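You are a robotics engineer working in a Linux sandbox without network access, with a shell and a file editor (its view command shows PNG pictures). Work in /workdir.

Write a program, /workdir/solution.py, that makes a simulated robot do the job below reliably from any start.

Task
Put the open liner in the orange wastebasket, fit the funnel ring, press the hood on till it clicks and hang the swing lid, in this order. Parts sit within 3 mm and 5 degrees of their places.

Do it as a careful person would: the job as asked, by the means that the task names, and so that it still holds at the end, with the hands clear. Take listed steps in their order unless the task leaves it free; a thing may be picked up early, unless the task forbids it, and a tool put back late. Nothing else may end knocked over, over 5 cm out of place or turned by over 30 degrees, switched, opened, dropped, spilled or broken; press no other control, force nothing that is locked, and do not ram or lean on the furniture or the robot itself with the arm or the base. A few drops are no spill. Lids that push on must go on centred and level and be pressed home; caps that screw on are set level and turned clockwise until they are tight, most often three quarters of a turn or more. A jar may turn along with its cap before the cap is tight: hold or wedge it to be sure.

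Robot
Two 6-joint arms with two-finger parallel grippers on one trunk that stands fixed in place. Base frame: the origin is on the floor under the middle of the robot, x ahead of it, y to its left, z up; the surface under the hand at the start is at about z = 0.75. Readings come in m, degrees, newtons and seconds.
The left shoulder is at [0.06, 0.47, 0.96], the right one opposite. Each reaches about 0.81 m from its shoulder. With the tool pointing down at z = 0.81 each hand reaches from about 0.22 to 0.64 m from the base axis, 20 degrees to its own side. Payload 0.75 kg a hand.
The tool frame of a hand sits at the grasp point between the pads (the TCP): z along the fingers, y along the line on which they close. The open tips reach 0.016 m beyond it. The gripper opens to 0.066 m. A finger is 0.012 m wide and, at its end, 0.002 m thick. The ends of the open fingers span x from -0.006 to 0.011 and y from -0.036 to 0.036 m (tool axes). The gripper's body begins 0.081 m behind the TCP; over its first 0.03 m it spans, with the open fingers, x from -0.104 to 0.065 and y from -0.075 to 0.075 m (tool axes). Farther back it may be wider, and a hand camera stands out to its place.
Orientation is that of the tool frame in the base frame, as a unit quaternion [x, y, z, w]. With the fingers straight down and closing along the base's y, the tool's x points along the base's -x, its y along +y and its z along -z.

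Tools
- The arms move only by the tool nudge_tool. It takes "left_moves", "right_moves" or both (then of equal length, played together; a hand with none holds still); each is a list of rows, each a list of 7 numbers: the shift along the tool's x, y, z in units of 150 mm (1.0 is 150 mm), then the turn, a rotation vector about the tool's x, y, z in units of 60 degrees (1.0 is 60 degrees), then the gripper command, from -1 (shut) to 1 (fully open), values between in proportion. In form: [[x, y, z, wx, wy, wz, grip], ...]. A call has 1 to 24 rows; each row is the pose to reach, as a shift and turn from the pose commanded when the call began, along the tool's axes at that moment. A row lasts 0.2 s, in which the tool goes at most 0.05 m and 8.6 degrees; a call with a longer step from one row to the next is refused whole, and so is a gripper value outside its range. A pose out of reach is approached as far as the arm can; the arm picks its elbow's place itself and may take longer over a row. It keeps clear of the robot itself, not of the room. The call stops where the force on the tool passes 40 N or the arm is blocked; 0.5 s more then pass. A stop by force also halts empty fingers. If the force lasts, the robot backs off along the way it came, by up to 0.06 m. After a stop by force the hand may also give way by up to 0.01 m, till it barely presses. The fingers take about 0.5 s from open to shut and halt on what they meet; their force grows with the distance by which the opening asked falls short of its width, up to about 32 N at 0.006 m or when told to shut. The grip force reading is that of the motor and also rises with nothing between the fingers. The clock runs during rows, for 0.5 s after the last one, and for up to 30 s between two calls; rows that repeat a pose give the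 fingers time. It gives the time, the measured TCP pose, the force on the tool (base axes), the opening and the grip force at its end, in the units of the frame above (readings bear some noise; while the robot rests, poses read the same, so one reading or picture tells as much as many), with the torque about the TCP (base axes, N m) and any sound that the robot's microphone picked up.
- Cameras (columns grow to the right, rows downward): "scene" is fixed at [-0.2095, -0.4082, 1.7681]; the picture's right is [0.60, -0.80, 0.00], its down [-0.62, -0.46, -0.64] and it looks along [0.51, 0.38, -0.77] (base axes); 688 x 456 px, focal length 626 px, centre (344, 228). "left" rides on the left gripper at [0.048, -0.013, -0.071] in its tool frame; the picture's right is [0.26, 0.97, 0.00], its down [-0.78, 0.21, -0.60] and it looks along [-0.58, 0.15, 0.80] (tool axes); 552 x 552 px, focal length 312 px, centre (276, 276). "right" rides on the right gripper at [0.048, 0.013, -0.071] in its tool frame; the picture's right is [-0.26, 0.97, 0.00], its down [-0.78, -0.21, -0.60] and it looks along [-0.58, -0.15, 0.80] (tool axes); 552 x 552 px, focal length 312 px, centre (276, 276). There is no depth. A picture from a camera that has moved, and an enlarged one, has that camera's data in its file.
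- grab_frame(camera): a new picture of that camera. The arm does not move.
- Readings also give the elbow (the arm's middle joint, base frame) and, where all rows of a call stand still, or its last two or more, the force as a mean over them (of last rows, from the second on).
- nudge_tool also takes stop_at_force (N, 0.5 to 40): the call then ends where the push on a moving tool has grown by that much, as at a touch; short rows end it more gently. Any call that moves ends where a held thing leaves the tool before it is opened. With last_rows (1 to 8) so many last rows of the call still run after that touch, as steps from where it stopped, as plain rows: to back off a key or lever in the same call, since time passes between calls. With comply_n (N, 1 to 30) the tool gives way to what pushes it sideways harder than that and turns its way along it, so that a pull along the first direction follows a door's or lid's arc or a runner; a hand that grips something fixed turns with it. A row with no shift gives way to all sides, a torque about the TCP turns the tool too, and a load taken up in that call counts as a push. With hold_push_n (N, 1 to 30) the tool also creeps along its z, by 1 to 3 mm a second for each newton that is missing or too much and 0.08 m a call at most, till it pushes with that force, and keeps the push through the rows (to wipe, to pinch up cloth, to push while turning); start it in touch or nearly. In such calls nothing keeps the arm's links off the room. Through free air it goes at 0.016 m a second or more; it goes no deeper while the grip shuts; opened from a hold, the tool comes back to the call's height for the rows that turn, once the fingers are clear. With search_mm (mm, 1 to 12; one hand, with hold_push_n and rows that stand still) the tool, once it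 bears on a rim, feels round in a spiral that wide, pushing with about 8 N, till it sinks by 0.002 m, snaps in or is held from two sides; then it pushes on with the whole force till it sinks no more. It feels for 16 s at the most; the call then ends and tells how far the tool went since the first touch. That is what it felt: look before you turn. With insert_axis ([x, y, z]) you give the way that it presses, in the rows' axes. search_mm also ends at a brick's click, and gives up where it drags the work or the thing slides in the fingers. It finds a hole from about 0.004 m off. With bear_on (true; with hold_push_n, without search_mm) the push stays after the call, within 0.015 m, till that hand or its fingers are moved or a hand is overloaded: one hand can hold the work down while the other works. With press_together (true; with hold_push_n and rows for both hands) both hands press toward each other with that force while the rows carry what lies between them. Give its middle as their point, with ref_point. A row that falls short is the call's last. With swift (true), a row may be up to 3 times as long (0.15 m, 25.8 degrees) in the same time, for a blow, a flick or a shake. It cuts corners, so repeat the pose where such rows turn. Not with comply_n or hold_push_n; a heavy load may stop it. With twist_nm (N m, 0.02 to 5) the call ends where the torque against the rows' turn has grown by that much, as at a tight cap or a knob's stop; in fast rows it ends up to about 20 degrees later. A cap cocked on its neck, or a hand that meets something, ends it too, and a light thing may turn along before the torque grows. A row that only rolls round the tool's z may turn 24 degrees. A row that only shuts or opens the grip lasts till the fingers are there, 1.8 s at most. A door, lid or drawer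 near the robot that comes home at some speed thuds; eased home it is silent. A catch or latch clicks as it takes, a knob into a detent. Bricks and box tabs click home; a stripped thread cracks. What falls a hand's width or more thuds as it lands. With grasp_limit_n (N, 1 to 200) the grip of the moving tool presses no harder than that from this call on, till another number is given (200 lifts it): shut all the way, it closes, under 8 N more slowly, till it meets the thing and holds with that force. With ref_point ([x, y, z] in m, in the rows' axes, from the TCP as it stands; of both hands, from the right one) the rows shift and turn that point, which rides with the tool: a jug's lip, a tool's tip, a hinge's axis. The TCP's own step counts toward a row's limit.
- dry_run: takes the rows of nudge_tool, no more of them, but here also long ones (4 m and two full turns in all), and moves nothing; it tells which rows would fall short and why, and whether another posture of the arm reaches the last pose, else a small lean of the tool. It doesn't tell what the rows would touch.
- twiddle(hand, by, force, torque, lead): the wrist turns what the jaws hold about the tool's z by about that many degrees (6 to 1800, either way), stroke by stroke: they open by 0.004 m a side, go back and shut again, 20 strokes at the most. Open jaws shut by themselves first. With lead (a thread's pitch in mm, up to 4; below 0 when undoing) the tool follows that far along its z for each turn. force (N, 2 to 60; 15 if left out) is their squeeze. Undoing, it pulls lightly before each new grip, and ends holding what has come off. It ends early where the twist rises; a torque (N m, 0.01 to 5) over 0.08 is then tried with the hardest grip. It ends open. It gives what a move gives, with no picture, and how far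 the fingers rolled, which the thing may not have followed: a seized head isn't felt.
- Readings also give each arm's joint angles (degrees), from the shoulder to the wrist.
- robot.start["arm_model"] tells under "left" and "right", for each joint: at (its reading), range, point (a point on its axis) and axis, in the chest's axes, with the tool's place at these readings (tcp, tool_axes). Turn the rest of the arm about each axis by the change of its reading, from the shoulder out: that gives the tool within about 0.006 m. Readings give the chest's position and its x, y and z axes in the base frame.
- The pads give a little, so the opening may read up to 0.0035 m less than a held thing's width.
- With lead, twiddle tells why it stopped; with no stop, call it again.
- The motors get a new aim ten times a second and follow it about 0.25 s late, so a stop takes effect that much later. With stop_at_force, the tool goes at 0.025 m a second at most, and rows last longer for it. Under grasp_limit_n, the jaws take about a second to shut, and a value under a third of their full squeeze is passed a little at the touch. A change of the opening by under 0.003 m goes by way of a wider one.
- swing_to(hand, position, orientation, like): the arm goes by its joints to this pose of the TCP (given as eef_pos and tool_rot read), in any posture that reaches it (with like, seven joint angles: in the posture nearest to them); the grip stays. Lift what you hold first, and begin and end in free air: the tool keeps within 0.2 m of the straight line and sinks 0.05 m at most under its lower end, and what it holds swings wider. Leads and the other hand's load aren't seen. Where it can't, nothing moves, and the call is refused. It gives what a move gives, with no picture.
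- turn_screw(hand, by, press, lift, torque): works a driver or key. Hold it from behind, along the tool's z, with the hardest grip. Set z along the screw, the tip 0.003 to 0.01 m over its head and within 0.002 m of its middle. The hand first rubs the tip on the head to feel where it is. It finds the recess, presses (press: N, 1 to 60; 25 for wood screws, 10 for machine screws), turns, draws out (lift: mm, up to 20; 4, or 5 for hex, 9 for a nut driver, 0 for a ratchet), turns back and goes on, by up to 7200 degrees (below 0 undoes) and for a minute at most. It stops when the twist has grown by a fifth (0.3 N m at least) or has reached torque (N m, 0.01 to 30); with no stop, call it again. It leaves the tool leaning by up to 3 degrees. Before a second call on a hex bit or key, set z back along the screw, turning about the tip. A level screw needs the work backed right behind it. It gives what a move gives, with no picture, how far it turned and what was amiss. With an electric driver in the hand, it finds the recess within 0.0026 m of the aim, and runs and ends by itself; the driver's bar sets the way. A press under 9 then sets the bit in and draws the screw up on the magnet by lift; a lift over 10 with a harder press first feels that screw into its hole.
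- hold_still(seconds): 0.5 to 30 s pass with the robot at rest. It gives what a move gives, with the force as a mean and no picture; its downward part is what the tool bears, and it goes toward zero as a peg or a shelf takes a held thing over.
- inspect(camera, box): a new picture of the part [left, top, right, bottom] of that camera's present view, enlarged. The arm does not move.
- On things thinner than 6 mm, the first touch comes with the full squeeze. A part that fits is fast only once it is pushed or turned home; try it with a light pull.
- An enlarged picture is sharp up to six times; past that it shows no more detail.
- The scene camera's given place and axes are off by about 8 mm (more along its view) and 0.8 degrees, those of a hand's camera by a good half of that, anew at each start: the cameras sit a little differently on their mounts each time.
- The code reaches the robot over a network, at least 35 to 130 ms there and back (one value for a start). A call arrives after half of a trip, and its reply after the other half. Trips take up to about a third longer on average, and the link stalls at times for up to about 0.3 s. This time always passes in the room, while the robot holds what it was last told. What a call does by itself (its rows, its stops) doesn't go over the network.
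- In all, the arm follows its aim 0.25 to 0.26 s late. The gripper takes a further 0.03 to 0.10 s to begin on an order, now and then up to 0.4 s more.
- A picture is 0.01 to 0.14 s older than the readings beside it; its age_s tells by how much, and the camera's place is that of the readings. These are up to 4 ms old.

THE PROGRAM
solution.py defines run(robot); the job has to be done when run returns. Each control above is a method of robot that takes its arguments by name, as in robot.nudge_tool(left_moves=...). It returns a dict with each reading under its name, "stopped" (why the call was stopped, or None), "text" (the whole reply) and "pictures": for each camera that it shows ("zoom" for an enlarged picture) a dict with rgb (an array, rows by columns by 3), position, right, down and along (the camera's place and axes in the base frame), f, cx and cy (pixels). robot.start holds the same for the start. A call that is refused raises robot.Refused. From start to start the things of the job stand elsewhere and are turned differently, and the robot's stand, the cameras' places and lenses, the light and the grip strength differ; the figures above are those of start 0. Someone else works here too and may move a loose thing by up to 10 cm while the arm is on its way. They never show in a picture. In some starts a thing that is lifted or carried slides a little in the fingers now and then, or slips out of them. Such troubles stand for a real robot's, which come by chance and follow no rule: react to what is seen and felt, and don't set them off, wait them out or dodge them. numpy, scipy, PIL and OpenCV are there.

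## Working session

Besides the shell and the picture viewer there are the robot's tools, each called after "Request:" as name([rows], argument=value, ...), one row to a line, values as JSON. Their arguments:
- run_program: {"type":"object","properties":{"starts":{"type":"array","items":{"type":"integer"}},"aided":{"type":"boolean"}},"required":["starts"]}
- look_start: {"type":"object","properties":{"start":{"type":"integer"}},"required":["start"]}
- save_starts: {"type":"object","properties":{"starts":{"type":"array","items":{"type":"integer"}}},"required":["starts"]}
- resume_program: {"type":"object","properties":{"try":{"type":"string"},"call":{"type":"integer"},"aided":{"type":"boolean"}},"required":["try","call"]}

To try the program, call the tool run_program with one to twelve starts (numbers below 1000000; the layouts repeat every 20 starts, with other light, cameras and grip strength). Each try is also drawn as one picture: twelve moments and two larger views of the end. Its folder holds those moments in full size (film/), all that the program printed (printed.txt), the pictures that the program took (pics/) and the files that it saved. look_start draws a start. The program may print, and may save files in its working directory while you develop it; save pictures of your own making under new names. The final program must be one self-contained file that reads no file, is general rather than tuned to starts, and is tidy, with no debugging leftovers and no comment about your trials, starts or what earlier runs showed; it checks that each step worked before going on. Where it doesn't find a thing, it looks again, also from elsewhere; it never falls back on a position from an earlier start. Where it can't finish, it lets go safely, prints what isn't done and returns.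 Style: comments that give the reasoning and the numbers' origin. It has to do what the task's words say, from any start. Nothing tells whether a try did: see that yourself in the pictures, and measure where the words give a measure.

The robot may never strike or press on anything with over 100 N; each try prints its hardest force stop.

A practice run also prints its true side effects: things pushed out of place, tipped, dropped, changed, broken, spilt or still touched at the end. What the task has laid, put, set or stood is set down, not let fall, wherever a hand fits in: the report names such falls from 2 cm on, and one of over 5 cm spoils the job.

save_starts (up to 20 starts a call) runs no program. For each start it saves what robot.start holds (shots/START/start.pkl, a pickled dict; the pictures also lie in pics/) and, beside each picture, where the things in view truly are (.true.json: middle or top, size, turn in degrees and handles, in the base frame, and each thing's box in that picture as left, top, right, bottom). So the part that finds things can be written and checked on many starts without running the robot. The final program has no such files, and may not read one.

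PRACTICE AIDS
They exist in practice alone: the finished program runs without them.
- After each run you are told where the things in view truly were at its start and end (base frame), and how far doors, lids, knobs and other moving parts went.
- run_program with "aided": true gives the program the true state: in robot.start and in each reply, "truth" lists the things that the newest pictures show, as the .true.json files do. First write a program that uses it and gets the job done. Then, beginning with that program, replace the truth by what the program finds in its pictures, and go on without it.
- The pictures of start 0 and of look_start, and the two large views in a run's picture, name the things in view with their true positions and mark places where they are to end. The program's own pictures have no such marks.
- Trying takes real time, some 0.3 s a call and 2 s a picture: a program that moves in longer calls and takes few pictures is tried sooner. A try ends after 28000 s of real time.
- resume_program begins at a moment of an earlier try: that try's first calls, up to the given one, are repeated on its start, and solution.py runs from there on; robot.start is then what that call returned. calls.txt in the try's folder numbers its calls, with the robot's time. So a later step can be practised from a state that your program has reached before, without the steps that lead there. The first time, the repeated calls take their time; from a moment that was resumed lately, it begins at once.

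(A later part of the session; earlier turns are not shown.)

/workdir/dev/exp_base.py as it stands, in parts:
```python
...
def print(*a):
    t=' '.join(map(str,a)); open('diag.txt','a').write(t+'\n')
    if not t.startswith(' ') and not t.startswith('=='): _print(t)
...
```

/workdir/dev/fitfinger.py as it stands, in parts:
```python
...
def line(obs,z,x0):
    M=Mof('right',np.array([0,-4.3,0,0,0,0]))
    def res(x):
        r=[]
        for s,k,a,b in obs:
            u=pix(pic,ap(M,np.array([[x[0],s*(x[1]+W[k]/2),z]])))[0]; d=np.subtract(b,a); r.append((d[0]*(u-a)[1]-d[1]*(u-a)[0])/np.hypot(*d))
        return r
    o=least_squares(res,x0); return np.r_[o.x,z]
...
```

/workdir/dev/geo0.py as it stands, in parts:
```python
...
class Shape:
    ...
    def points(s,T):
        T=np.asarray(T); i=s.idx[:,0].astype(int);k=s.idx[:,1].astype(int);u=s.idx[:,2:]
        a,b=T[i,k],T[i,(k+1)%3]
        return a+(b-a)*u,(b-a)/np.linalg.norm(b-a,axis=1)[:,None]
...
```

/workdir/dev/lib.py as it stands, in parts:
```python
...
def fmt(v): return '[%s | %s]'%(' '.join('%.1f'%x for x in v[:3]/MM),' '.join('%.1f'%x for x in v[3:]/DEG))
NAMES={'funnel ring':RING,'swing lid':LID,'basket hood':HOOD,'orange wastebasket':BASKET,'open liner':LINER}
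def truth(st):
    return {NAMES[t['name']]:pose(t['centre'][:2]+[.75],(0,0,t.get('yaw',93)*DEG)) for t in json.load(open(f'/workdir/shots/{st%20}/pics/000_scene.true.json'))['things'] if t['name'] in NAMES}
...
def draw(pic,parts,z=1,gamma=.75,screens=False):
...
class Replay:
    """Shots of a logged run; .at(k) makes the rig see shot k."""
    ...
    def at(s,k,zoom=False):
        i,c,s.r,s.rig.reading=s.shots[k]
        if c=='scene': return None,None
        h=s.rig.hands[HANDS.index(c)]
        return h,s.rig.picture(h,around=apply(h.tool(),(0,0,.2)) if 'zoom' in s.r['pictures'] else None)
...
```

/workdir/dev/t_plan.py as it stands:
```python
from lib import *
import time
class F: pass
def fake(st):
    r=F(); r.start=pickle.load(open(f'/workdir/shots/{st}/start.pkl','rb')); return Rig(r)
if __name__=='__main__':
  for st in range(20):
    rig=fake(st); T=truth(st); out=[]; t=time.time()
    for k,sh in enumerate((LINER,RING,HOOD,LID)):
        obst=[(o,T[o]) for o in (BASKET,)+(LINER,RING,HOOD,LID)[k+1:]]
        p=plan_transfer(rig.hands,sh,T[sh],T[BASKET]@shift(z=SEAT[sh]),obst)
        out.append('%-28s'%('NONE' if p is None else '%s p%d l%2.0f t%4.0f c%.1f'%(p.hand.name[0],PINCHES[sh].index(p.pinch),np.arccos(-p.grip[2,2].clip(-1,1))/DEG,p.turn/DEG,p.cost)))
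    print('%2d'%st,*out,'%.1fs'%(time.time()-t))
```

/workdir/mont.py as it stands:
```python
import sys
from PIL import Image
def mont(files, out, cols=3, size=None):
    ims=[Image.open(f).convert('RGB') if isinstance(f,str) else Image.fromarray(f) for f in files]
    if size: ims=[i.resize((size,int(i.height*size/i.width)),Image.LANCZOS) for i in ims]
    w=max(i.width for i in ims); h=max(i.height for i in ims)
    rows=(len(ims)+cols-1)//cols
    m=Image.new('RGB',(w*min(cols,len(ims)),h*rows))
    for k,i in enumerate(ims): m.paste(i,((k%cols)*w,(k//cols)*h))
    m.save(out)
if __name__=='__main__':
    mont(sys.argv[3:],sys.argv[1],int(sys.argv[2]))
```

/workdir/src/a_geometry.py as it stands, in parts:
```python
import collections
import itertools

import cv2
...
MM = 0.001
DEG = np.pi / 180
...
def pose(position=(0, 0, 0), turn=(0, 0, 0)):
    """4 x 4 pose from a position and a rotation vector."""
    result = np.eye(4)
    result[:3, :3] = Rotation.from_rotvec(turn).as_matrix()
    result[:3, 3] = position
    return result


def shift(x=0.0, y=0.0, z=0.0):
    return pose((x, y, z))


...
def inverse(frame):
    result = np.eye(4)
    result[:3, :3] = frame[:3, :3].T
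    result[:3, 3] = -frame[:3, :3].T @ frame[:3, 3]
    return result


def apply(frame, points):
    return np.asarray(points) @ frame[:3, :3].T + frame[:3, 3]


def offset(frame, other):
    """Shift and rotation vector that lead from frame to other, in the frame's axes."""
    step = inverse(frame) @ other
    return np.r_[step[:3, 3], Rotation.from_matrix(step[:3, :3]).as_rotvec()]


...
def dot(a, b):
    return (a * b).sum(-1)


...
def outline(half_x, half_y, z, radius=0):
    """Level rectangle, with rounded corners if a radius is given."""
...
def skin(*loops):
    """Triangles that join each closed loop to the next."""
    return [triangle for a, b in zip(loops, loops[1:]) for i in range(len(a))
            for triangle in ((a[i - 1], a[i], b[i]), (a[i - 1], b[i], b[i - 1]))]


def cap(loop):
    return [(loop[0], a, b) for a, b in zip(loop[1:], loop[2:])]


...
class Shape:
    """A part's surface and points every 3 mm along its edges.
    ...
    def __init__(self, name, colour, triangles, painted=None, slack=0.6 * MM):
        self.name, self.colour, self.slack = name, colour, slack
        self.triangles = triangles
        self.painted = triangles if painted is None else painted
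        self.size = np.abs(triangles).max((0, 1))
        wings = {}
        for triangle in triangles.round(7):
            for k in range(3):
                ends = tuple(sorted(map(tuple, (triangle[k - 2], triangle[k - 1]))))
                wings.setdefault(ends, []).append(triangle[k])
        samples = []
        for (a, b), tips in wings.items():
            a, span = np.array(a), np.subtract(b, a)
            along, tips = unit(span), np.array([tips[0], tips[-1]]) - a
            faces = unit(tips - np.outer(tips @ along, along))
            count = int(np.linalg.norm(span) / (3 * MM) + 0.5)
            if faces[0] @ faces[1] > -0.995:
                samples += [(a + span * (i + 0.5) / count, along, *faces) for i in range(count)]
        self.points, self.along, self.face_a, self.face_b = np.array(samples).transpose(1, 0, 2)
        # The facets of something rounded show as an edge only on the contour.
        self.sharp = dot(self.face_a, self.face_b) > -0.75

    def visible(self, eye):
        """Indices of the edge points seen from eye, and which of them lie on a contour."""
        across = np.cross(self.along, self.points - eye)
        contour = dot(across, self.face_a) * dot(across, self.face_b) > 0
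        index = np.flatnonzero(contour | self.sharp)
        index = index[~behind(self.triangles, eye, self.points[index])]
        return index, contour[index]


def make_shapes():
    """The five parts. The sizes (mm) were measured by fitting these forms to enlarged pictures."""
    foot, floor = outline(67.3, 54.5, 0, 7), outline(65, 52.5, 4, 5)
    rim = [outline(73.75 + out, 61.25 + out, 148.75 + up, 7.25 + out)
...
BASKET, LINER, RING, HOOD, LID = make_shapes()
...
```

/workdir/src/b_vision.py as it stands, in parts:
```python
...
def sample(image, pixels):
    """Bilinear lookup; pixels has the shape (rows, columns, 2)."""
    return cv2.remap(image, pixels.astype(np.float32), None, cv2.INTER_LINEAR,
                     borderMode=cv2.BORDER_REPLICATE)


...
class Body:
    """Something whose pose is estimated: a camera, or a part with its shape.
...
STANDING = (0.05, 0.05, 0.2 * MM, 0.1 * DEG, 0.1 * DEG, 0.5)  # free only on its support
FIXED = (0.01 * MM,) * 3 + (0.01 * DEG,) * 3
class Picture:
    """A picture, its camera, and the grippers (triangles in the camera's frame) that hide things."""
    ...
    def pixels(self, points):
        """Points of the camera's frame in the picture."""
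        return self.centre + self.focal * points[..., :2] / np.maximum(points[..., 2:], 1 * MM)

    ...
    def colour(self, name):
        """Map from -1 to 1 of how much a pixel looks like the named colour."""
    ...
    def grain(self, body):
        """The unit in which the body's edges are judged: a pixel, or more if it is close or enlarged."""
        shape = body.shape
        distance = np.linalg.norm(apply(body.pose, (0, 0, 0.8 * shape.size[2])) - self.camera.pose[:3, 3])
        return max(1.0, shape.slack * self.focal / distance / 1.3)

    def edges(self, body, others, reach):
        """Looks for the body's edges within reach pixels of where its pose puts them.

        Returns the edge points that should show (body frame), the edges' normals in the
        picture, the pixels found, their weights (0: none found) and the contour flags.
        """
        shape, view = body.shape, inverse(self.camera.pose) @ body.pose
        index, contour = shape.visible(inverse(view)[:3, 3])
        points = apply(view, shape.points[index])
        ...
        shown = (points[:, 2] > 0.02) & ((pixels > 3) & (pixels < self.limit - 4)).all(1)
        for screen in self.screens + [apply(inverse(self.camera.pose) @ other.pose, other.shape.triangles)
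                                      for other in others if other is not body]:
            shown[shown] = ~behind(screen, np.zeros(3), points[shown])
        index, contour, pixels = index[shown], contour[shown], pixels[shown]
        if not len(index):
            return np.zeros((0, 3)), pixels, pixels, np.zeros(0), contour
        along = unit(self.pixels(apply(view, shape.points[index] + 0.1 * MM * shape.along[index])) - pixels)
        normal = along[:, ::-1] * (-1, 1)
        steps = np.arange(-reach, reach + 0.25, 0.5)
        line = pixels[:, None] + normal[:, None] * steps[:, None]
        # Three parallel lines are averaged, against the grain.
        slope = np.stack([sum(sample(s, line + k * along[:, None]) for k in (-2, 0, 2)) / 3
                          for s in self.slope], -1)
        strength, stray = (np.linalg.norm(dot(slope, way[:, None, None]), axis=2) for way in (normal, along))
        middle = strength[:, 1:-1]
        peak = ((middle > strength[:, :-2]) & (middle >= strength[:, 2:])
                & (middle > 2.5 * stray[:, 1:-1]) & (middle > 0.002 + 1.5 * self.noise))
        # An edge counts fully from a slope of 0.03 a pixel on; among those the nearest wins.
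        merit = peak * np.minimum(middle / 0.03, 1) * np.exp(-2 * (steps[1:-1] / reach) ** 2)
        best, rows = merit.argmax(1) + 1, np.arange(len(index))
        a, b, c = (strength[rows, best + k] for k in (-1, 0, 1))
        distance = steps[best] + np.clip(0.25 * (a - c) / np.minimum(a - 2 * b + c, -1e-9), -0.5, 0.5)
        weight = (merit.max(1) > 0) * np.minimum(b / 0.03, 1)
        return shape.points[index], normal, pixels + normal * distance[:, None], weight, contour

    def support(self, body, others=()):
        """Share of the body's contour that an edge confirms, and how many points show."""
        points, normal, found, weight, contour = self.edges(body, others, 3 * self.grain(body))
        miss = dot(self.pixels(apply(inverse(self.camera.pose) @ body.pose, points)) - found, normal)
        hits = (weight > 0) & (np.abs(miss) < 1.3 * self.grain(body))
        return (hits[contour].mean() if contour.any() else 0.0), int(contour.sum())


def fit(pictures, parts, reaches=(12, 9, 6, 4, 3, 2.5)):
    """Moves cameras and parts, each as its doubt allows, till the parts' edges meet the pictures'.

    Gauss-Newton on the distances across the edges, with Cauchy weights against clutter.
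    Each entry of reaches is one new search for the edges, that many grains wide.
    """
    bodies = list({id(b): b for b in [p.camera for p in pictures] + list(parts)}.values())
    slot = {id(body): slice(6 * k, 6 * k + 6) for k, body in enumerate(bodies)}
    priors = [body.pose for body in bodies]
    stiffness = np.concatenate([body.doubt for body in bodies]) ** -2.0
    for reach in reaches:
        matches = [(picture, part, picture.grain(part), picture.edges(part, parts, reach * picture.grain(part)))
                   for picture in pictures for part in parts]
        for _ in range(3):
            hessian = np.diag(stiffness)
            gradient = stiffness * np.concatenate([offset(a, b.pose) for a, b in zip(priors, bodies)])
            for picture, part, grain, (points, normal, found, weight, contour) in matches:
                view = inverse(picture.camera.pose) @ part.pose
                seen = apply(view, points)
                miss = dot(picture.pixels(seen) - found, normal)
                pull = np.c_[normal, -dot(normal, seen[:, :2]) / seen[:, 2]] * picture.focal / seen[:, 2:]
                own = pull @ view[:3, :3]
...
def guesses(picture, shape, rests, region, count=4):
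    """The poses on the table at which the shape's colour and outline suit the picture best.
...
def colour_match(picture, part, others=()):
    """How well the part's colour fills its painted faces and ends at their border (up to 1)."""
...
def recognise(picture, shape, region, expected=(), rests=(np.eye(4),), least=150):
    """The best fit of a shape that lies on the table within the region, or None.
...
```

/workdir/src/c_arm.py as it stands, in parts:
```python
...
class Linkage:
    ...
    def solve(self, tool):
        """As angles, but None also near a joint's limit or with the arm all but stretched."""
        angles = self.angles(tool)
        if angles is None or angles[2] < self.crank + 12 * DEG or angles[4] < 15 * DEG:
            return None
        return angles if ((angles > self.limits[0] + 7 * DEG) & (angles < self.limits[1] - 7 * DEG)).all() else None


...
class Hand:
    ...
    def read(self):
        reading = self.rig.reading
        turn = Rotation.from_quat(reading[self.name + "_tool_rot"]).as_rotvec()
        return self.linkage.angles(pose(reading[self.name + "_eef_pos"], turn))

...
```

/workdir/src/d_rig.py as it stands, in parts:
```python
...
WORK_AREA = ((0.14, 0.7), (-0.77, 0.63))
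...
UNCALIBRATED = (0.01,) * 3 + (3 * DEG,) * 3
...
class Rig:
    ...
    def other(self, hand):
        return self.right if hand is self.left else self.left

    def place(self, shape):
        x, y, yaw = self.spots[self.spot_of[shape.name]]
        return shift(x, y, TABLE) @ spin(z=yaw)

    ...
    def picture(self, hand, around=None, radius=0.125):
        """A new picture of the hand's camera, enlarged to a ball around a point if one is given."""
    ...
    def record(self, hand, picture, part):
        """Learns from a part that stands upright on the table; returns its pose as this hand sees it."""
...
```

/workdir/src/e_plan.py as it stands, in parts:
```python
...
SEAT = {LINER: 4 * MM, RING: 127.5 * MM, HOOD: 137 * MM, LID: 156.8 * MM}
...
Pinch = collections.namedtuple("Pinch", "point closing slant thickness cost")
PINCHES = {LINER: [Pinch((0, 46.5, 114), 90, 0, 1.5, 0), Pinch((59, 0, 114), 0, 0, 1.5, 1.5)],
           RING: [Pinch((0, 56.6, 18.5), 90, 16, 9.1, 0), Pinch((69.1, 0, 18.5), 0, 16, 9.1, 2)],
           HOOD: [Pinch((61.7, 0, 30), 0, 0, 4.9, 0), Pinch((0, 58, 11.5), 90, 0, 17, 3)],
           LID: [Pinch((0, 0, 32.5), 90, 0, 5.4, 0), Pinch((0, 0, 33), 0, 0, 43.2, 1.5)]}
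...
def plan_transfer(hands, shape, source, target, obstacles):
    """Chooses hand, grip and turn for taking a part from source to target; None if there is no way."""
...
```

```bash
cd /workdir; cat > dev/t_ring.py <<'E'
from t_plan import *
R=[(fake(st),truth(st)) for st in range(20)]
for phi,dep in ((30,11),(34,13),(38,16),(42,16),(46,16)):
  s,c=np.sin(phi*DEG),np.cos(phi*DEG)
  PINCHES[RING]=[Pinch((x,58.1-dep*s,23.75-dep*c),90,phi,8,abs(x)/15) for x in (0,-25,25)]+[Pinch((70.6-dep*s,y,23.75-dep*c),0,phi,8,.3+abs(y)/15) for y in (0,-20,20)]
  out=[]
  for rig,T in R:
    sh=RING; obst=[(o,T[o]) for o in (BASKET,HOOD,LID)]
    p=plan_transfer(rig.hands,sh,T[sh],T[BASKET]@shift(z=SEAT[sh]),obst)
    out.append('--' if p is None else '%s%d:%.0f'%(p.hand.name[0],PINCHES[sh].index(p.pinch),p.cost))
  print(phi,' '.join('%-6s'%o for o in out))
E
cd dev; python3 t_ring.py; cd ..; head -20 runs/015_start16/diag.txt; ls runs/015_start16/pics/*.png | xargs -n1 basename | tr '\n' ' '; python3 - <<'E'
from mont import mont
import glob
f=sorted(glob.glob('runs/015_start16/pics/*right.png'))[3:6]; print(f); mont(f,'v/m.png',3,460)
E
```

```text
30 r0:1   r2:4   r0:0   r3:0   r3:0   r0:3   r0:1   r3:11  r3:1   r0:1   r3:1   r3:2   r3:4   r1:3   r0:1   r5:2   r3:1   r3:3   r0:1   r3:3  
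34 l0:1   l4:5   r0:1   r3:1   r3:0   r3:10  r0:0   r4:12  r3:1   r0:1   r3:2   r5:3   r4:6   r1:5   r0:1   r5:2   r3:1   l0:3   r0:1   r3:3  
38 l0:1   l4:5   r0:1   r3:2   r3:1   r3:10  r0:1   r4:13  r3:3   r0:2   r3:2   --     r0:13  r1:6   r1:5   r5:3   r3:2   l0:4   r0:1   r3:13 
42 l0:2   r3:18  r0:2   r3:2   r3:2   r3:11  r0:2   r4:14  --     r0:2   r3:3   --     r0:13  r1:7   r0:16  r3:3   r3:3   l0:3   r0:2   r3:13 
46 l0:2   --     r0:3   r3:3   r3:2   r3:11  r0:3   --     --     r0:4   r3:3   --     r1:15  r1:16  --     r3:3   r3:4   --     r2:16  r3:14 
  seen right funnel ring 0 [0.0 0.0 0.1 | -0.0 -0.1 0.0]
  seen right hood 1 [-0.0 0.0 1.9 | 0.6 0.1 -0.0]
  seen right funnel ring 0 [0.2 -0.4 -0.1 | 0.0 -0.2 0.0]
  seen right hood 1 [0.2 0.7 1.7 | 0.6 0.3 0.0]
  seen right wastebasket 2 [-0.0 -0.0 -1.0 | 0.0 -0.5 -0.0]
  seen left liner 3 [0.0 0.0 -0.1 | -0.1 -0.0 -0.0]
  seen left liner 3 [1.4 0.1 -0.7 | -1.4 -0.0 -0.2]
  seen left wastebasket 2 [-0.5 0.9 -4.9 | 0.0 -0.9 0.1]
== ring 38 16 70.6
  seen right funnel ring 0 [0.1 0.1 -0.4 | -0.2 -0.4 -0.0]
  seen right funnel ring 0 [0.8 -0.1 -0.3 | -0.2 -0.4 0.1]
  seen right funnel ring 0 [0.5 0.1 -0.2 | -0.2 -0.3 0.0]
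   shut w 0.0 dz 0 centre moved in part axes [0. 0. 0.] tilt 0 tip [ 78. 263. 373.]
   up w 0.0 dz 57 centre moved in part axes [ -4.   4. -61.] tilt 0 tip [ 78. 263. 373.]
  lost the right arm was stopped: fell short
   lost w 0.0 dz 93 centre moved in part axes [ -6.   9. -99.] tilt 0 tip [ 78. 263. 373.]
cpu 12
000_left.png 000_right.png 000_scene.png 005_right.png 008_right.png 012_left.png 015_left.png 020_right.png 026_right.png 031_right.png 037_right.png 042_right.png 048_right.png ['runs/015_start16/pics/020_right.png', 'runs/015_start16/pics/026_right.png', 'runs/015_start16/pics/031_right.png']
```

View /workdir/v/m.png

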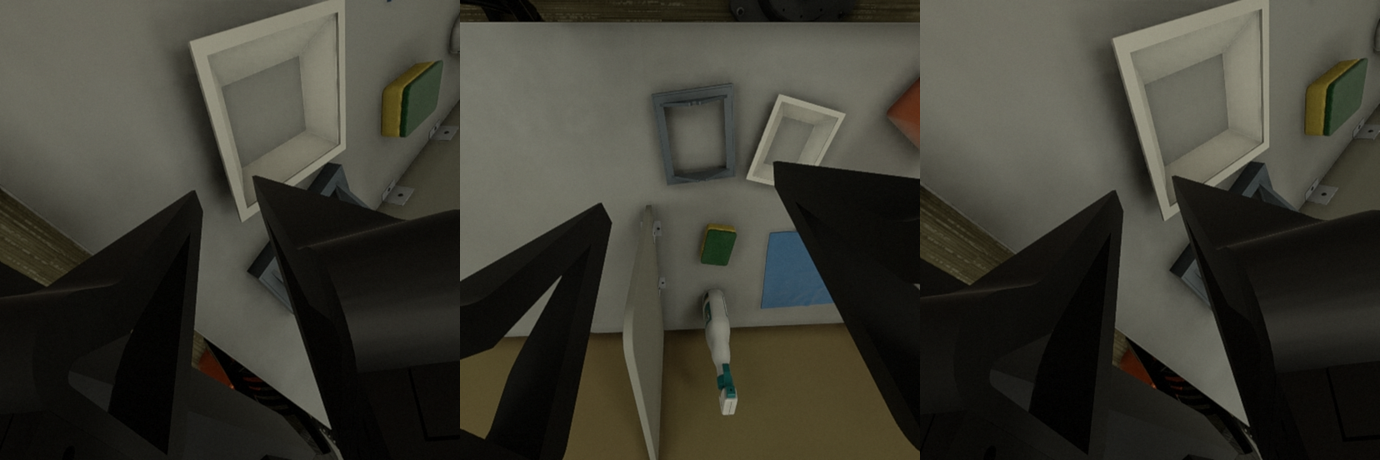

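```bash
cd /workdir/dev; cat > t1.py <<'E'
from lib import *
R=Replay('015_start16'); T=truth(16)
print([(k,s[0],s[1]) for k,s in enumerate(R.shots)])
for k in range(4):
    h,p=R.at(k)
    for sh in ((RING,HOOD,BASKET) if h.name=='right' else (LINER,BASKET)):
        part=recognise(p,sh,WORK_AREA)
        if part: R.rig.record(h,p,part)
h,p=R.at(4); b=Body(R.rig.place(RING),STANDING,RING); fit([p],[b]); print(p.support(b),colour_match(p,b))
ims=[draw(p,[b]),np.uint8(np.dstack([p.colour('white')*127+128]*3))]
R=Replay('014_start0'); print([(k,s[0],s[1],list(s[2]['pictures'])) for k,s in enumerate(R.shots)][20:30])
mont(ims,'../v/m.png',2,500)
E
python3 t1.py | grep -v seen; ls ../runs/014_start0/pics/*zoom.png | head -3
```

```text
[(0, 4, 'right'), (1, 6, 'right'), (2, 9, 'left'), (3, 11, 'left'), (4, 15, 'right'), (5, 19, 'right'), (6, 23, 'right'), (7, 27, 'right'), (8, 31, 'right'), (9, 35, 'right')]
(np.float64(0.5513513513513514), 370) 0.3751627504825592
[(20, 74, 'left', ['left']), (21, 78, 'left', ['left']), (22, 82, 'right', ['right']), (23, 84, 'right', ['right']), (24, 89, 'right', ['right']), (25, 96, 'left', ['zoom']), (26, 97, 'right', ['right']), (27, 102, 'left', ['zoom']), (28, 103, 'right', ['right']), (29, 108, 'left', ['zoom'])]
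../runs/014_start0/pics/064_zoom.png
../runs/014_start0/pics/123_zoom.png
../runs/014_start0/pics/129_zoom.png
```

View /workdir/v/m.png

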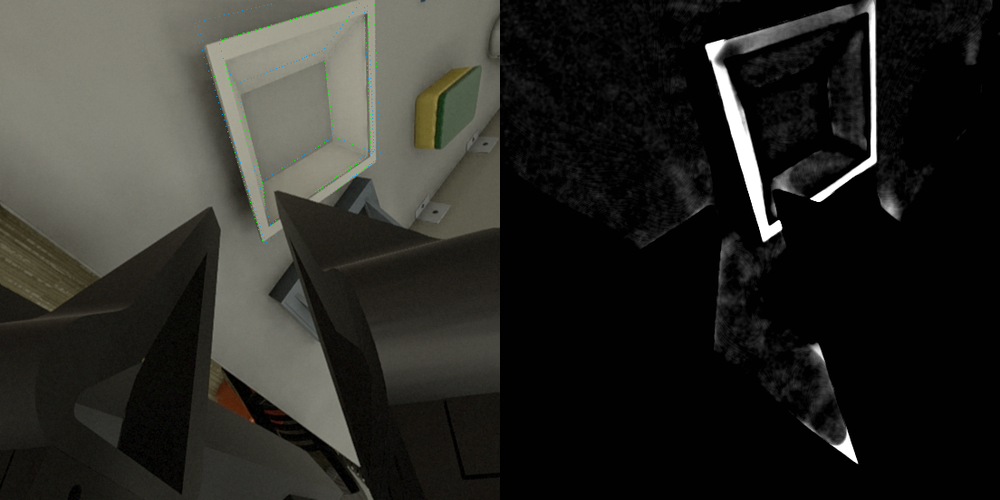

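```bash
cd /workdir; python3 - <<'E'
p='src/b_vision.py'; s=open(p).read()
old=s[s.index("        # An edge counts fully from a slope of 0.03"):s.index("        best, rows = merit.argmax(1) + 1")]
new='''        merit = peak * np.minimum(middle / 0.03, 1)  # an edge counts fully from a slope of 0.03 a pixel on
        # Rims have edges side by side, and the nearest one is often the wrong one. So a wide search
        # first lets all points vote for a common shift, and then takes the edges nearest to that.
        expected, spread = np.zeros((len(index), 1)), reach
        if vote:
            shifts = np.array(list(itertools.product(np.linspace(-0.8, 0.8, 21) * reach, repeat=2)))
            shifts = shifts[np.linalg.norm(shifts, axis=1) < 0.81 * reach]
            nearness = np.exp(-(np.subtract.outer(steps[1:-1], steps) / (0.15 * reach)) ** 2)
            ballots = (merit[:, :, None] * nearness[None]).max(1) * np.where(contour, 1, 0.5)[:, None]
            votes = np.take_along_axis(ballots, np.round(2 * (normal @ shifts.T + reach)).astype(int), 1).sum(0)
            expected = normal @ shifts[np.argmax(votes * (1 - 0.1 * dot(shifts, shifts) / reach ** 2))][:, None]
            spread = reach / 2
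        merit = merit * np.exp(-2 * ((steps[1:-1] - expected) / spread) ** 2)
'''
s=s.replace(old,new)
s=s.replace("def edges(self, body, others, reach):","def edges(self, body, others, reach, vote=False):")
s=s.replace("picture.edges(part, parts, reach * picture.grain(part)))","picture.edges(part, parts, reach * picture.grain(part), reach > 5))")
s=s.replace("def fit(pictures, parts, reaches=(12, 9, 6, 4, 3, 2.5)):","def fit(pictures, parts, reaches=(18, 12, 8, 5, 3, 2.5)):")
s=s.replace('''        matches = [(picture, part, picture.grain(part), picture.edges(part, parts, reach * picture.grain(part), reach > 5))
''','''        matches = [(picture, part, picture.grain(part),
                    picture.edges(part, parts, reach * picture.grain(part), vote=reach > 5))
''')
open(p,'w').write(s)
E
cd dev; time python3 t1.py | grep -v seen | tail -2 | head -1
cat > t2.py <<'E'
from lib import *
ims=[]
for run in ('014_start0','014_start16','014_start11','014_start5'):
    R=Replay(run)
    ks=[k for k,s in enumerate(R.shots) if 'zoom' in s[2]['pictures']]
    im=R.shots[ks[1]][2]['pictures']['zoom']; print(im['rgb'].shape,im['f'])
    ims.append(np.uint8(255*(im['rgb']/255)**.75))
mont(ims,'../v/m.png',2)
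E
python3 t2.py
```

```text
(np.float64(0.5161290322580645), 372) 0.37275800108909607
(552, 552, 3) 628.9
(552, 552, 3) 633.5
(552, 552, 3) 628.9
(552, 552, 3) 647.8
real	0m12.190s
user	0m14.949s
sys	0m0.357s
```

View /workdir/v/m.png

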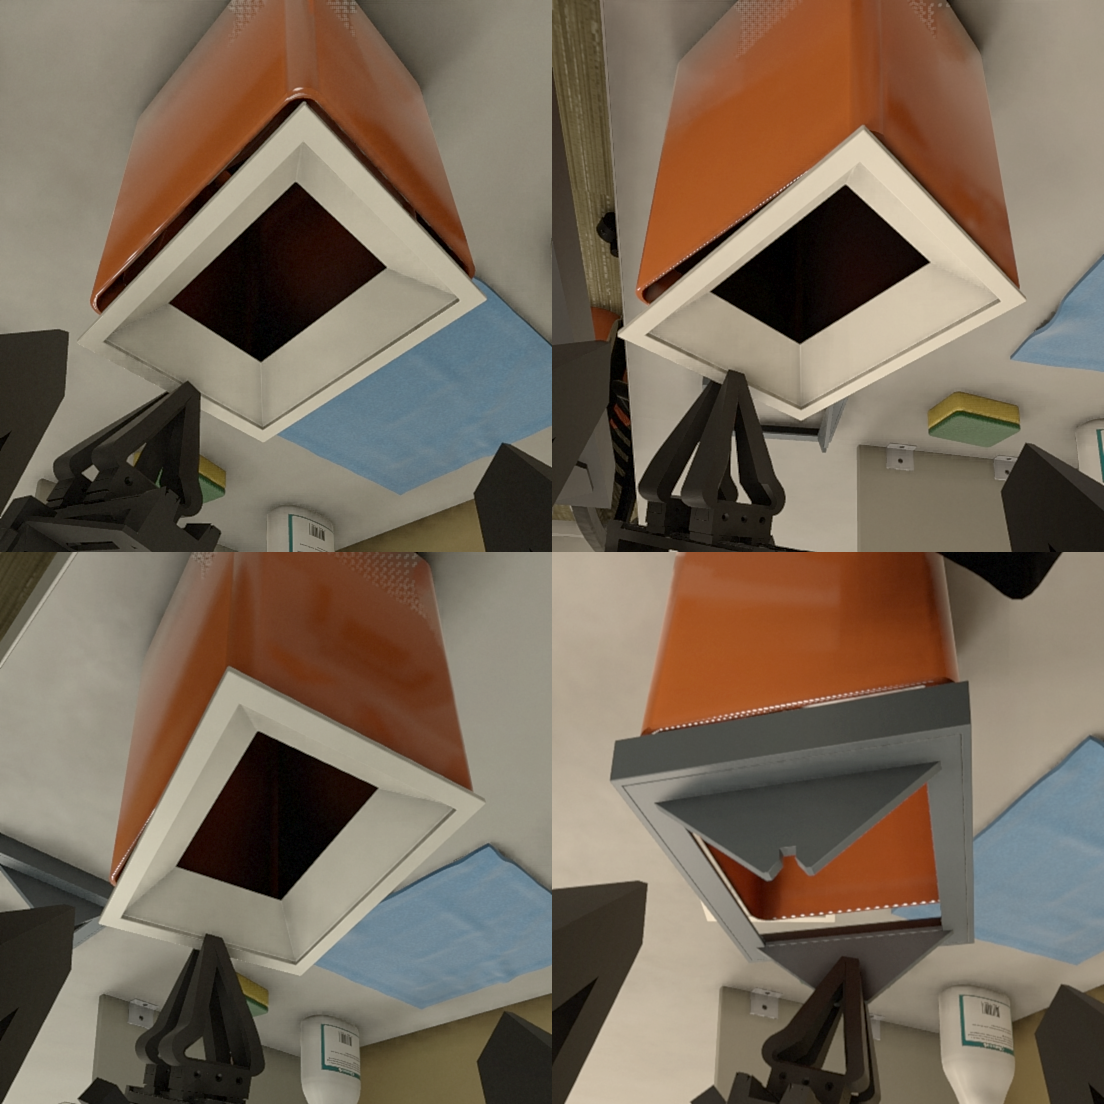

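```bash
cd /workdir/dev; cat > t1.py <<'E'
from lib import *
import time
R=Replay('015_start16'); T=truth(16)
for k in range(4):
    h,p=R.at(k)
    for sh in ((RING,HOOD,BASKET) if h.name=='right' else (LINER,BASKET)):
        part=recognise(p,sh,WORK_AREA)
        if part: R.rig.record(h,p,part)
h,p=R.at(4); cam=p.camera.pose; last=R.rig.place(RING)
G=guesses(p,RING,(np.eye(4),),[(c-.035,c+.035) for c in last[:2,3]])
for g in [last]+G:
  for reaches in ((18,12,8,5,3,2.5),(32,20,12,8,5,3,2.5)):
    p.camera.pose=cam; b=Body(g,STANDING,RING); t=time.time(); fit([p],[b],reaches); print(fmt(offset(last,g)),p.support(b),colour_match(p,b),fmt(offset(last,b.pose)),fmt(offset(cam,p.camera.pose)),'%.2fs'%(time.time()-t))
print(p.camera.doubt)
E
python3 t1.py | grep -v seen
```

```text
[0.0 0.0 0.0 | 0.0 0.0 0.0] (np.float64(0.5161290322580645), 372) 0.37275800108909607 [-0.8 -6.8 0.0 | 0.0 -0.0 0.0] [-6.7 -2.8 7.8 | 2.4 1.1 2.4] 0.11s
[0.0 0.0 0.0 | 0.0 0.0 0.0] (np.float64(0.9373433583959899), 399) 0.5638467073440552 [-3.3 6.0 -0.0 | 0.0 -0.0 0.2] [0.2 0.1 -0.3 | 0.4 0.7 0.6] 0.24s
[0.004      0.004      0.004      0.02094395 0.02094395 0.02094395]
```

```bash
cd /workdir/dev; sed -i 's/reaches=(18, 12, 8, 5, 3, 2.5)/reaches=(30, 18, 11, 7, 5, 3, 2.5)/' ../src/b_vision.py; cat > ba.py <<'E'
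# collect unobstructed sightings of the parts from the logged runs
from lib import *
out=[]
for run in ['014_start%d'%k for k in (0,2,5,7,8,9,11,16)]:
    R=Replay(run); rig=R.rig; T0={NAMES[t['name']]:t for t in R.start['truth'] if t['name'] in NAMES}
    for k,s in enumerate(R.shots):
        if 'zoom' in s[2]['pictures'] or (k>9 and run!='014_start5') or k>24: continue
        h,p=R.at(k); cam=p.camera.pose
        for t in s[2].get('truth',[]):
            sh=NAMES.get(t['name'])
            if sh not in (BASKET,HOOD,LINER,LID) or t['centre'][2]>.83 or (sh is BASKET and any(u['name']=='open liner' and u['centre'][2]>.81 for u in s[2]['truth'])): continue
            p.camera=Body(cam,UNCALIBRATED); b=Body(pose(t['centre'][:2]+[.75],(0,0,t.get('yaw',93)*DEG)),FIXED if sh is not LINER else (1e-5,)*5+(.1,),sh)
            fit([p],[b]); su,n=p.support(b)
            if su>.75 and n>(200 if sh is not LID else 90): out.append((run,k,sh.name,dict(rgb=p.rgb,f=p.focal,cx=p.centre[0]+.5,cy=p.centre[1]+.5),p.screens,p.camera.pose,b.pose,su,n))
pickle.dump(out,open('ba.pkl','wb')); print(collections.Counter(o[2] for o in out))
E
time python3 ba.py
cat > t3.py <<'E'
from lib import *
D=[o for o in pickle.load(open('ba.pkl','rb')) if o[2]=='wastebasket']
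D.sort(key=lambda o:np.linalg.norm(o[5][:3,3]-o[6][:3,3])); ims=[]
for o in D[:12:2]:
    p=Picture(o[3],Body(o[5],FIXED),o[4]); b=Body(o[6],FIXED,BASKET)
    U=p.pixels(apply(inverse(o[5])@o[6],BASKET.points)); c=(U.min(0)+U.max(0))/2; h=115; x0,y0=np.clip(c-h,0,552-2*h).astype(int)
    ims.append(draw(p,[b],2)[2*y0:2*y0+4*h,2*x0:2*x0+4*h])
mont(ims,'../v/m.png',3)
E
python3 t3.py
```

```text
Counter({'wastebasket': 36, 'swing lid': 33, 'liner': 25, 'hood': 19})
real	0m39.895s
user	0m59.552s
sys	0m4.030s
```

View /workdir/v/m.png

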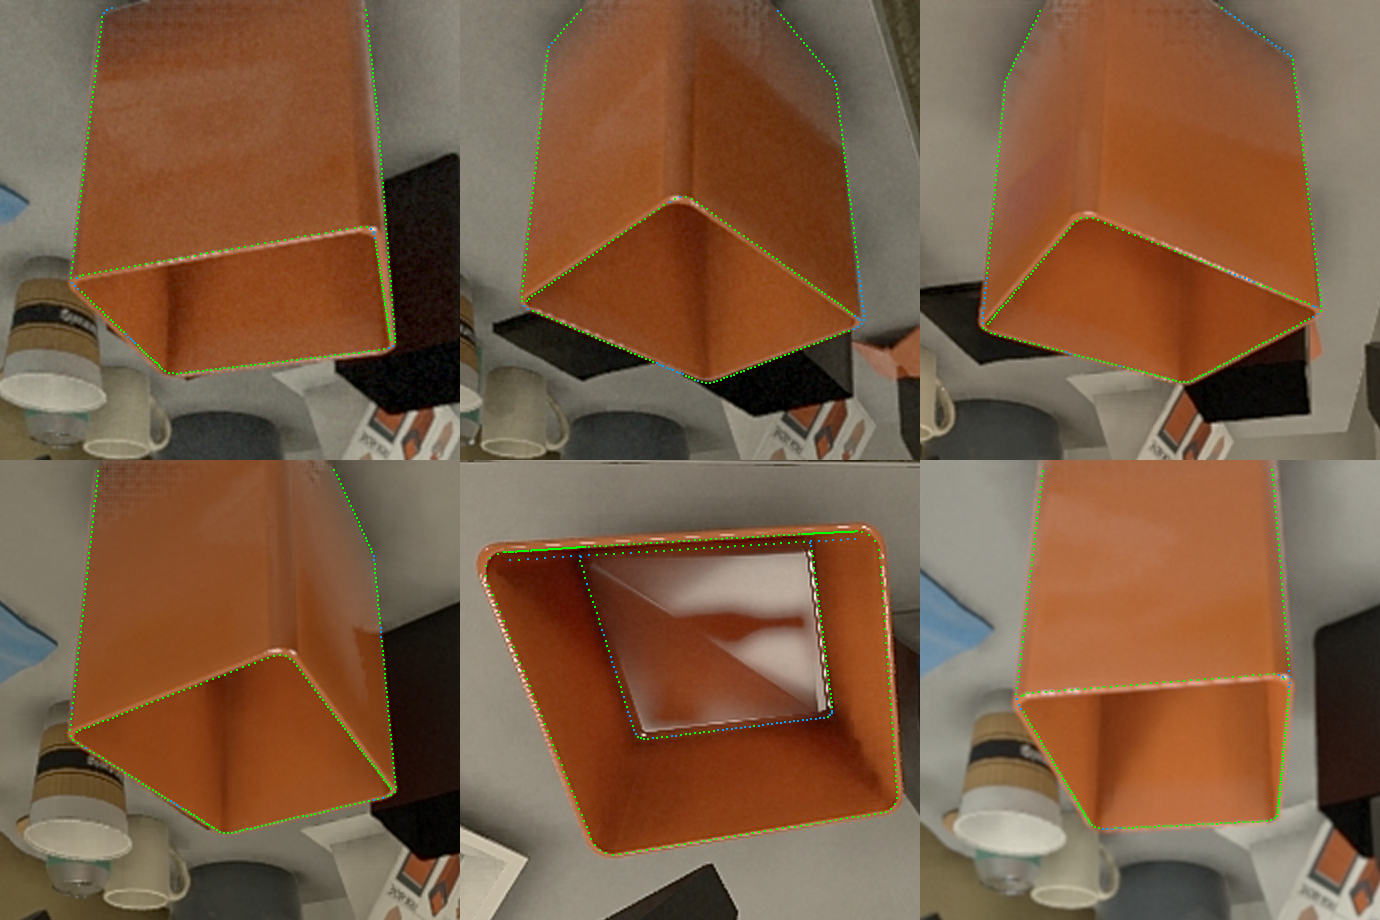

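```bash
cd /workdir/dev; cat > t2.py <<'E'
from lib import *
ims=[]
for run in ('014_start0','014_start16','014_start11'):
    R=Replay(run)
    ks=[k for k,s in enumerate(R.shots) if 'zoom' in s[2]['pictures']]
    h,p=R.at(ks[0],True); t=[t for t in R.r['truth'] if 'waste' in t['name']][0]
    p.camera.doubt=np.array(UNCALIBRATED); b=Body(pose(t['centre'][:2]+[.75],(0,0,t['yaw']*DEG)),FIXED,BASKET); fit([p],[b]); print(p.support(b))
    im=draw(p,[b],3); C=p.pixels(apply(inverse(p.camera.pose)@b.pose,[(sx*.072,sy*.06,.148) for sx in (1,-1) for sy in (1,-1)]))
    for c in C[np.argsort(C[:,0])[[0,1,3]]]:
        x0,y0=np.clip(c*3-[220,150],0,[552*3-440,552*3-300]).astype(int); ims.append(im[y0:y0+300,x0:x0+440])
mont(ims,'../v/m.png',3)
E
python3 t2.py
```

```text
(np.float64(0.9074733096085409), 281)
(np.float64(0.5654008438818565), 237)
(np.float64(0.8928571428571429), 280)
```

View /workdir/v/m.png

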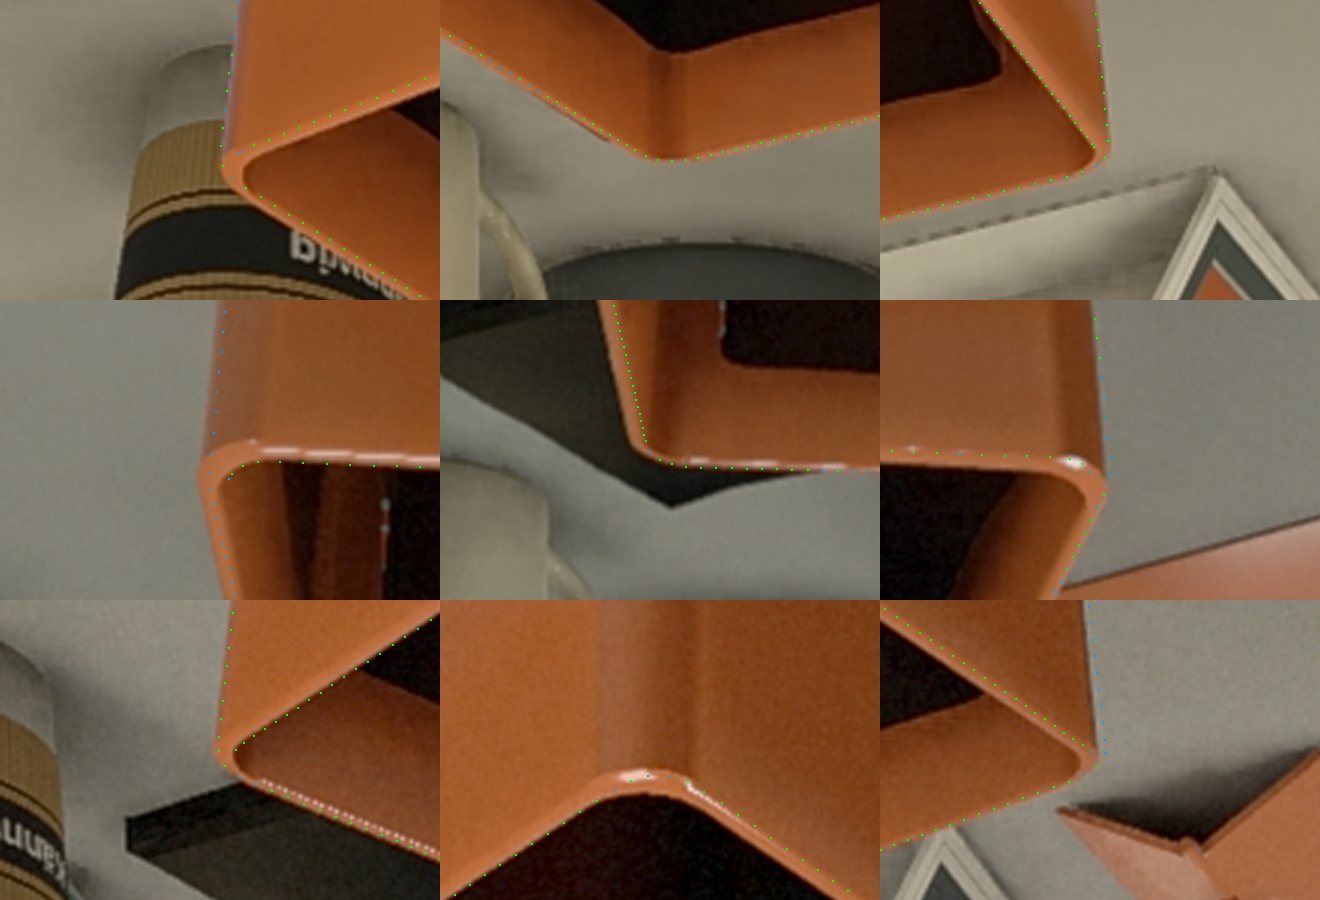

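```bash
cd /workdir; python3 - <<'E'
p='src/a_geometry.py'; s=open(p).read()
s=s.replace('''        self.sharp = dot(self.face_a, self.face_b) > -0.75
''','''        self.sharp = dot(self.face_a, self.face_b) > -0.75
        self.tints = np.full(len(self.points), colour, object)

    def joined(self, other, frame):
        """This shape with another one fixed on top of it, whose colour is then the one to look for."""
        both = copy.copy(self)
        both.colour, both.painted = other.colour, apply(frame, other.painted[other.painted[:, :, 2].min(1) > 0])
        for name, motion in (("triangles", frame), ("points", frame), ("sharp", None), ("tints", None),
                             *((name, shift(*-frame[:3, 3]) @ frame) for name in ("along", "face_a", "face_b"))):
            added = getattr(other, name)
            setattr(both, name, np.concatenate([getattr(self, name), added if motion is None else apply(motion, added)]))
        both.size = np.abs(both.triangles).max((0, 1))
        return both
''')
s=s.replace("import collections\n","import collections\nimport copy\n")
open(p,'w').write(s)
p='src/b_vision.py'; s=open(p).read()
s=s.replace('''        normal = along[:, ::-1] * (-1, 1)
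        steps = np.arange(-reach, reach + 0.25, 0.5)''','''        normal = along[:, ::-1] * (-1, 1)
        inward = self.pixels(apply(view, shape.points[index] + 0.1 * MM * (shape.face_a + shape.face_b)[index])) - pixels
        normal *= np.where(dot(normal, inward) > 0, -1, 1)[:, None]
        steps = np.arange(-reach, reach + 0.25, 0.5)''')
s=s.replace('''        # Rims have edges side by side, and the nearest''','''        # On a contour, an edge at which the part's colour ends counts thrice as much as a shadow's or a glint's.
        for tint in set(shape.tints[index]):
            mine = contour & (shape.tints[index] == tint)
            drop = sum(np.sign(k) * sample(self.colour(tint), line[:, 1:-1] - k * normal[:, None]) for k in (-4, -2, 2, 4))
            merit[mine] *= np.clip(drop[mine] / 3, 0, 1) * 0.67 + 0.33
        # Rims have edges side by side, and the nearest''')
open(p,'w').write(s)
E
cd dev; python3 t2.py; cat > ba2.py <<'E'
from lib import *
src=open('/workdir/src/a_geometry.py').read()
def basket(v):
    fx,fy,fr,tx,ty,tr,bead,fz=v
    foot, floor = outline(fx, fy, fz, fr), outline(65, 52.5, 4, 5)
    rim = [outline(tx-bead + out, ty-bead + out, 150-bead + up, tr-bead + out) for out, up in bead * np.array([(np.cos(a), np.sin(a)) for a in np.linspace(0, np.pi, 6)])]
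    return Shape('wastebasket','orange',np.array(cap(foot) + cap(floor) + skin(foot, *rim, floor))*MM)
def liner(v):
    fx,fy,tx,ty,r,h=v; foot=outline(fx,fy,0,r)
    return Shape('liner','black',np.array(cap(foot) + skin(foot, outline(tx, ty, h, r)))*MM,slack=1.8*MM)
def run(name,make,v,free):
    D=[o for o in pickle.load(open('ba.pkl','rb')) if o[2]==name]; v=np.array(v,float)
    P=[Picture(o[3],Body(o[5],UNCALIBRATED),o[4]) for o in D]
    for it in range(4):
        sh=make(v); dv=[(make(v+1e-3*np.eye(len(v))[k]).points) for k in free]
        H=np.eye(len(free))*.5; g=np.zeros(len(free)); S=[]; E=[]
        for p,o in zip(P,D):
            b=Body(o[6],FIXED,sh); p.camera.doubt=np.array((.05,)*3+(.2,)*3); fit([p],[b],(11,7,5,3,2.5)); S.append(p.support(b)[0])
            pts,n,f,w,c=p.edges(b,[],3*p.grain(b)); idx=[np.flatnonzero((sh.points==q).all(1))[0] for q in pts]
            view=inverse(p.camera.pose)@b.pose; seen=apply(view,pts); miss=dot(p.pixels(seen)-f,n)
            pull=np.c_[n,-dot(n,seen[:,:2])/seen[:,2]]*p.focal/seen[:,2:]
            A=np.c_[pull,np.cross(seen,pull)]; B=np.array([dot(pull@view[:3,:3],(d-sh.points)[idx]/1e-3) for d in dv]).T
            W=w*c/(1+(miss/p.grain(b))**2)/4; 
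            Q=np.diag(W)-(A*W[:,None])@np.linalg.solve(A.T@(A*W[:,None])+1e-3*np.eye(6),(A*W[:,None]).T)
            H+=B.T@Q@B; g+=B.T@Q@miss; E.append(np.sqrt(np.average(miss**2,weights=W)))
        print(name,v.round(2),'support %.3f rms %.3f'%(np.mean(S),np.mean(E)),np.sqrt(np.diag(np.linalg.inv(H))).round(2))
        v[free]-=np.linalg.solve(H,g)
run('wastebasket',basket,[67.3,54.5,7,75,62.5,8.5,1.25,0],[0,1,2,3,4,5])
run('liner',liner,[58,45.5,59,46.5,6,132],[0,1,2,3,4])
E
time python3 ba2.py
```

```text
(np.float64(0.9285714285714286), 280)
(np.float64(0.8438818565400844), 237)
(np.float64(0.9644128113879004), 281)
wastebasket [67.3  54.5   7.   75.   62.5   8.5   1.25  0.  ] support 0.915 rms 0.407 [0.39 0.42 0.74 0.31 0.25 0.3 ]
wastebasket [67.48 54.36  7.62 75.46 62.65  8.78  1.25  0.  ] support 0.919 rms 0.389 [0.43 0.44 0.73 0.32 0.26 0.28]
wastebasket [67.81 54.5   8.26 75.81 62.83  8.94  1.25  0.  ] support 0.919 rms 0.387 [0.42 0.43 0.75 0.31 0.25 0.29]
wastebasket [68.05 54.66  8.74 76.03 62.98  9.06  1.25  0.  ] support 0.920 rms 0.387 [0.43 0.44 0.72 0.32 0.26 0.3 ]
liner [ 58.   45.5  59.   46.5   6.  132. ] support 0.877 rms 0.507 [0.48 0.31 0.4  0.3  0.33]
liner [ 59.99  46.32  60.31  47.21   4.   132.  ] support 0.916 rms 0.372 [0.43 0.28 0.37 0.28 0.3 ]
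liner [ 60.63  46.77  60.81  47.51   3.59 132.  ] support 0.921 rms 0.347 [0.46 0.29 0.4  0.3  0.36]
liner [ 60.63  46.86  60.83  47.49   3.27 132.  ] support 0.919 rms 0.344 [0.49 0.31 0.4  0.3  0.39]
real	0m32.931s
user	0m51.408s
sys	0m0.575s
```

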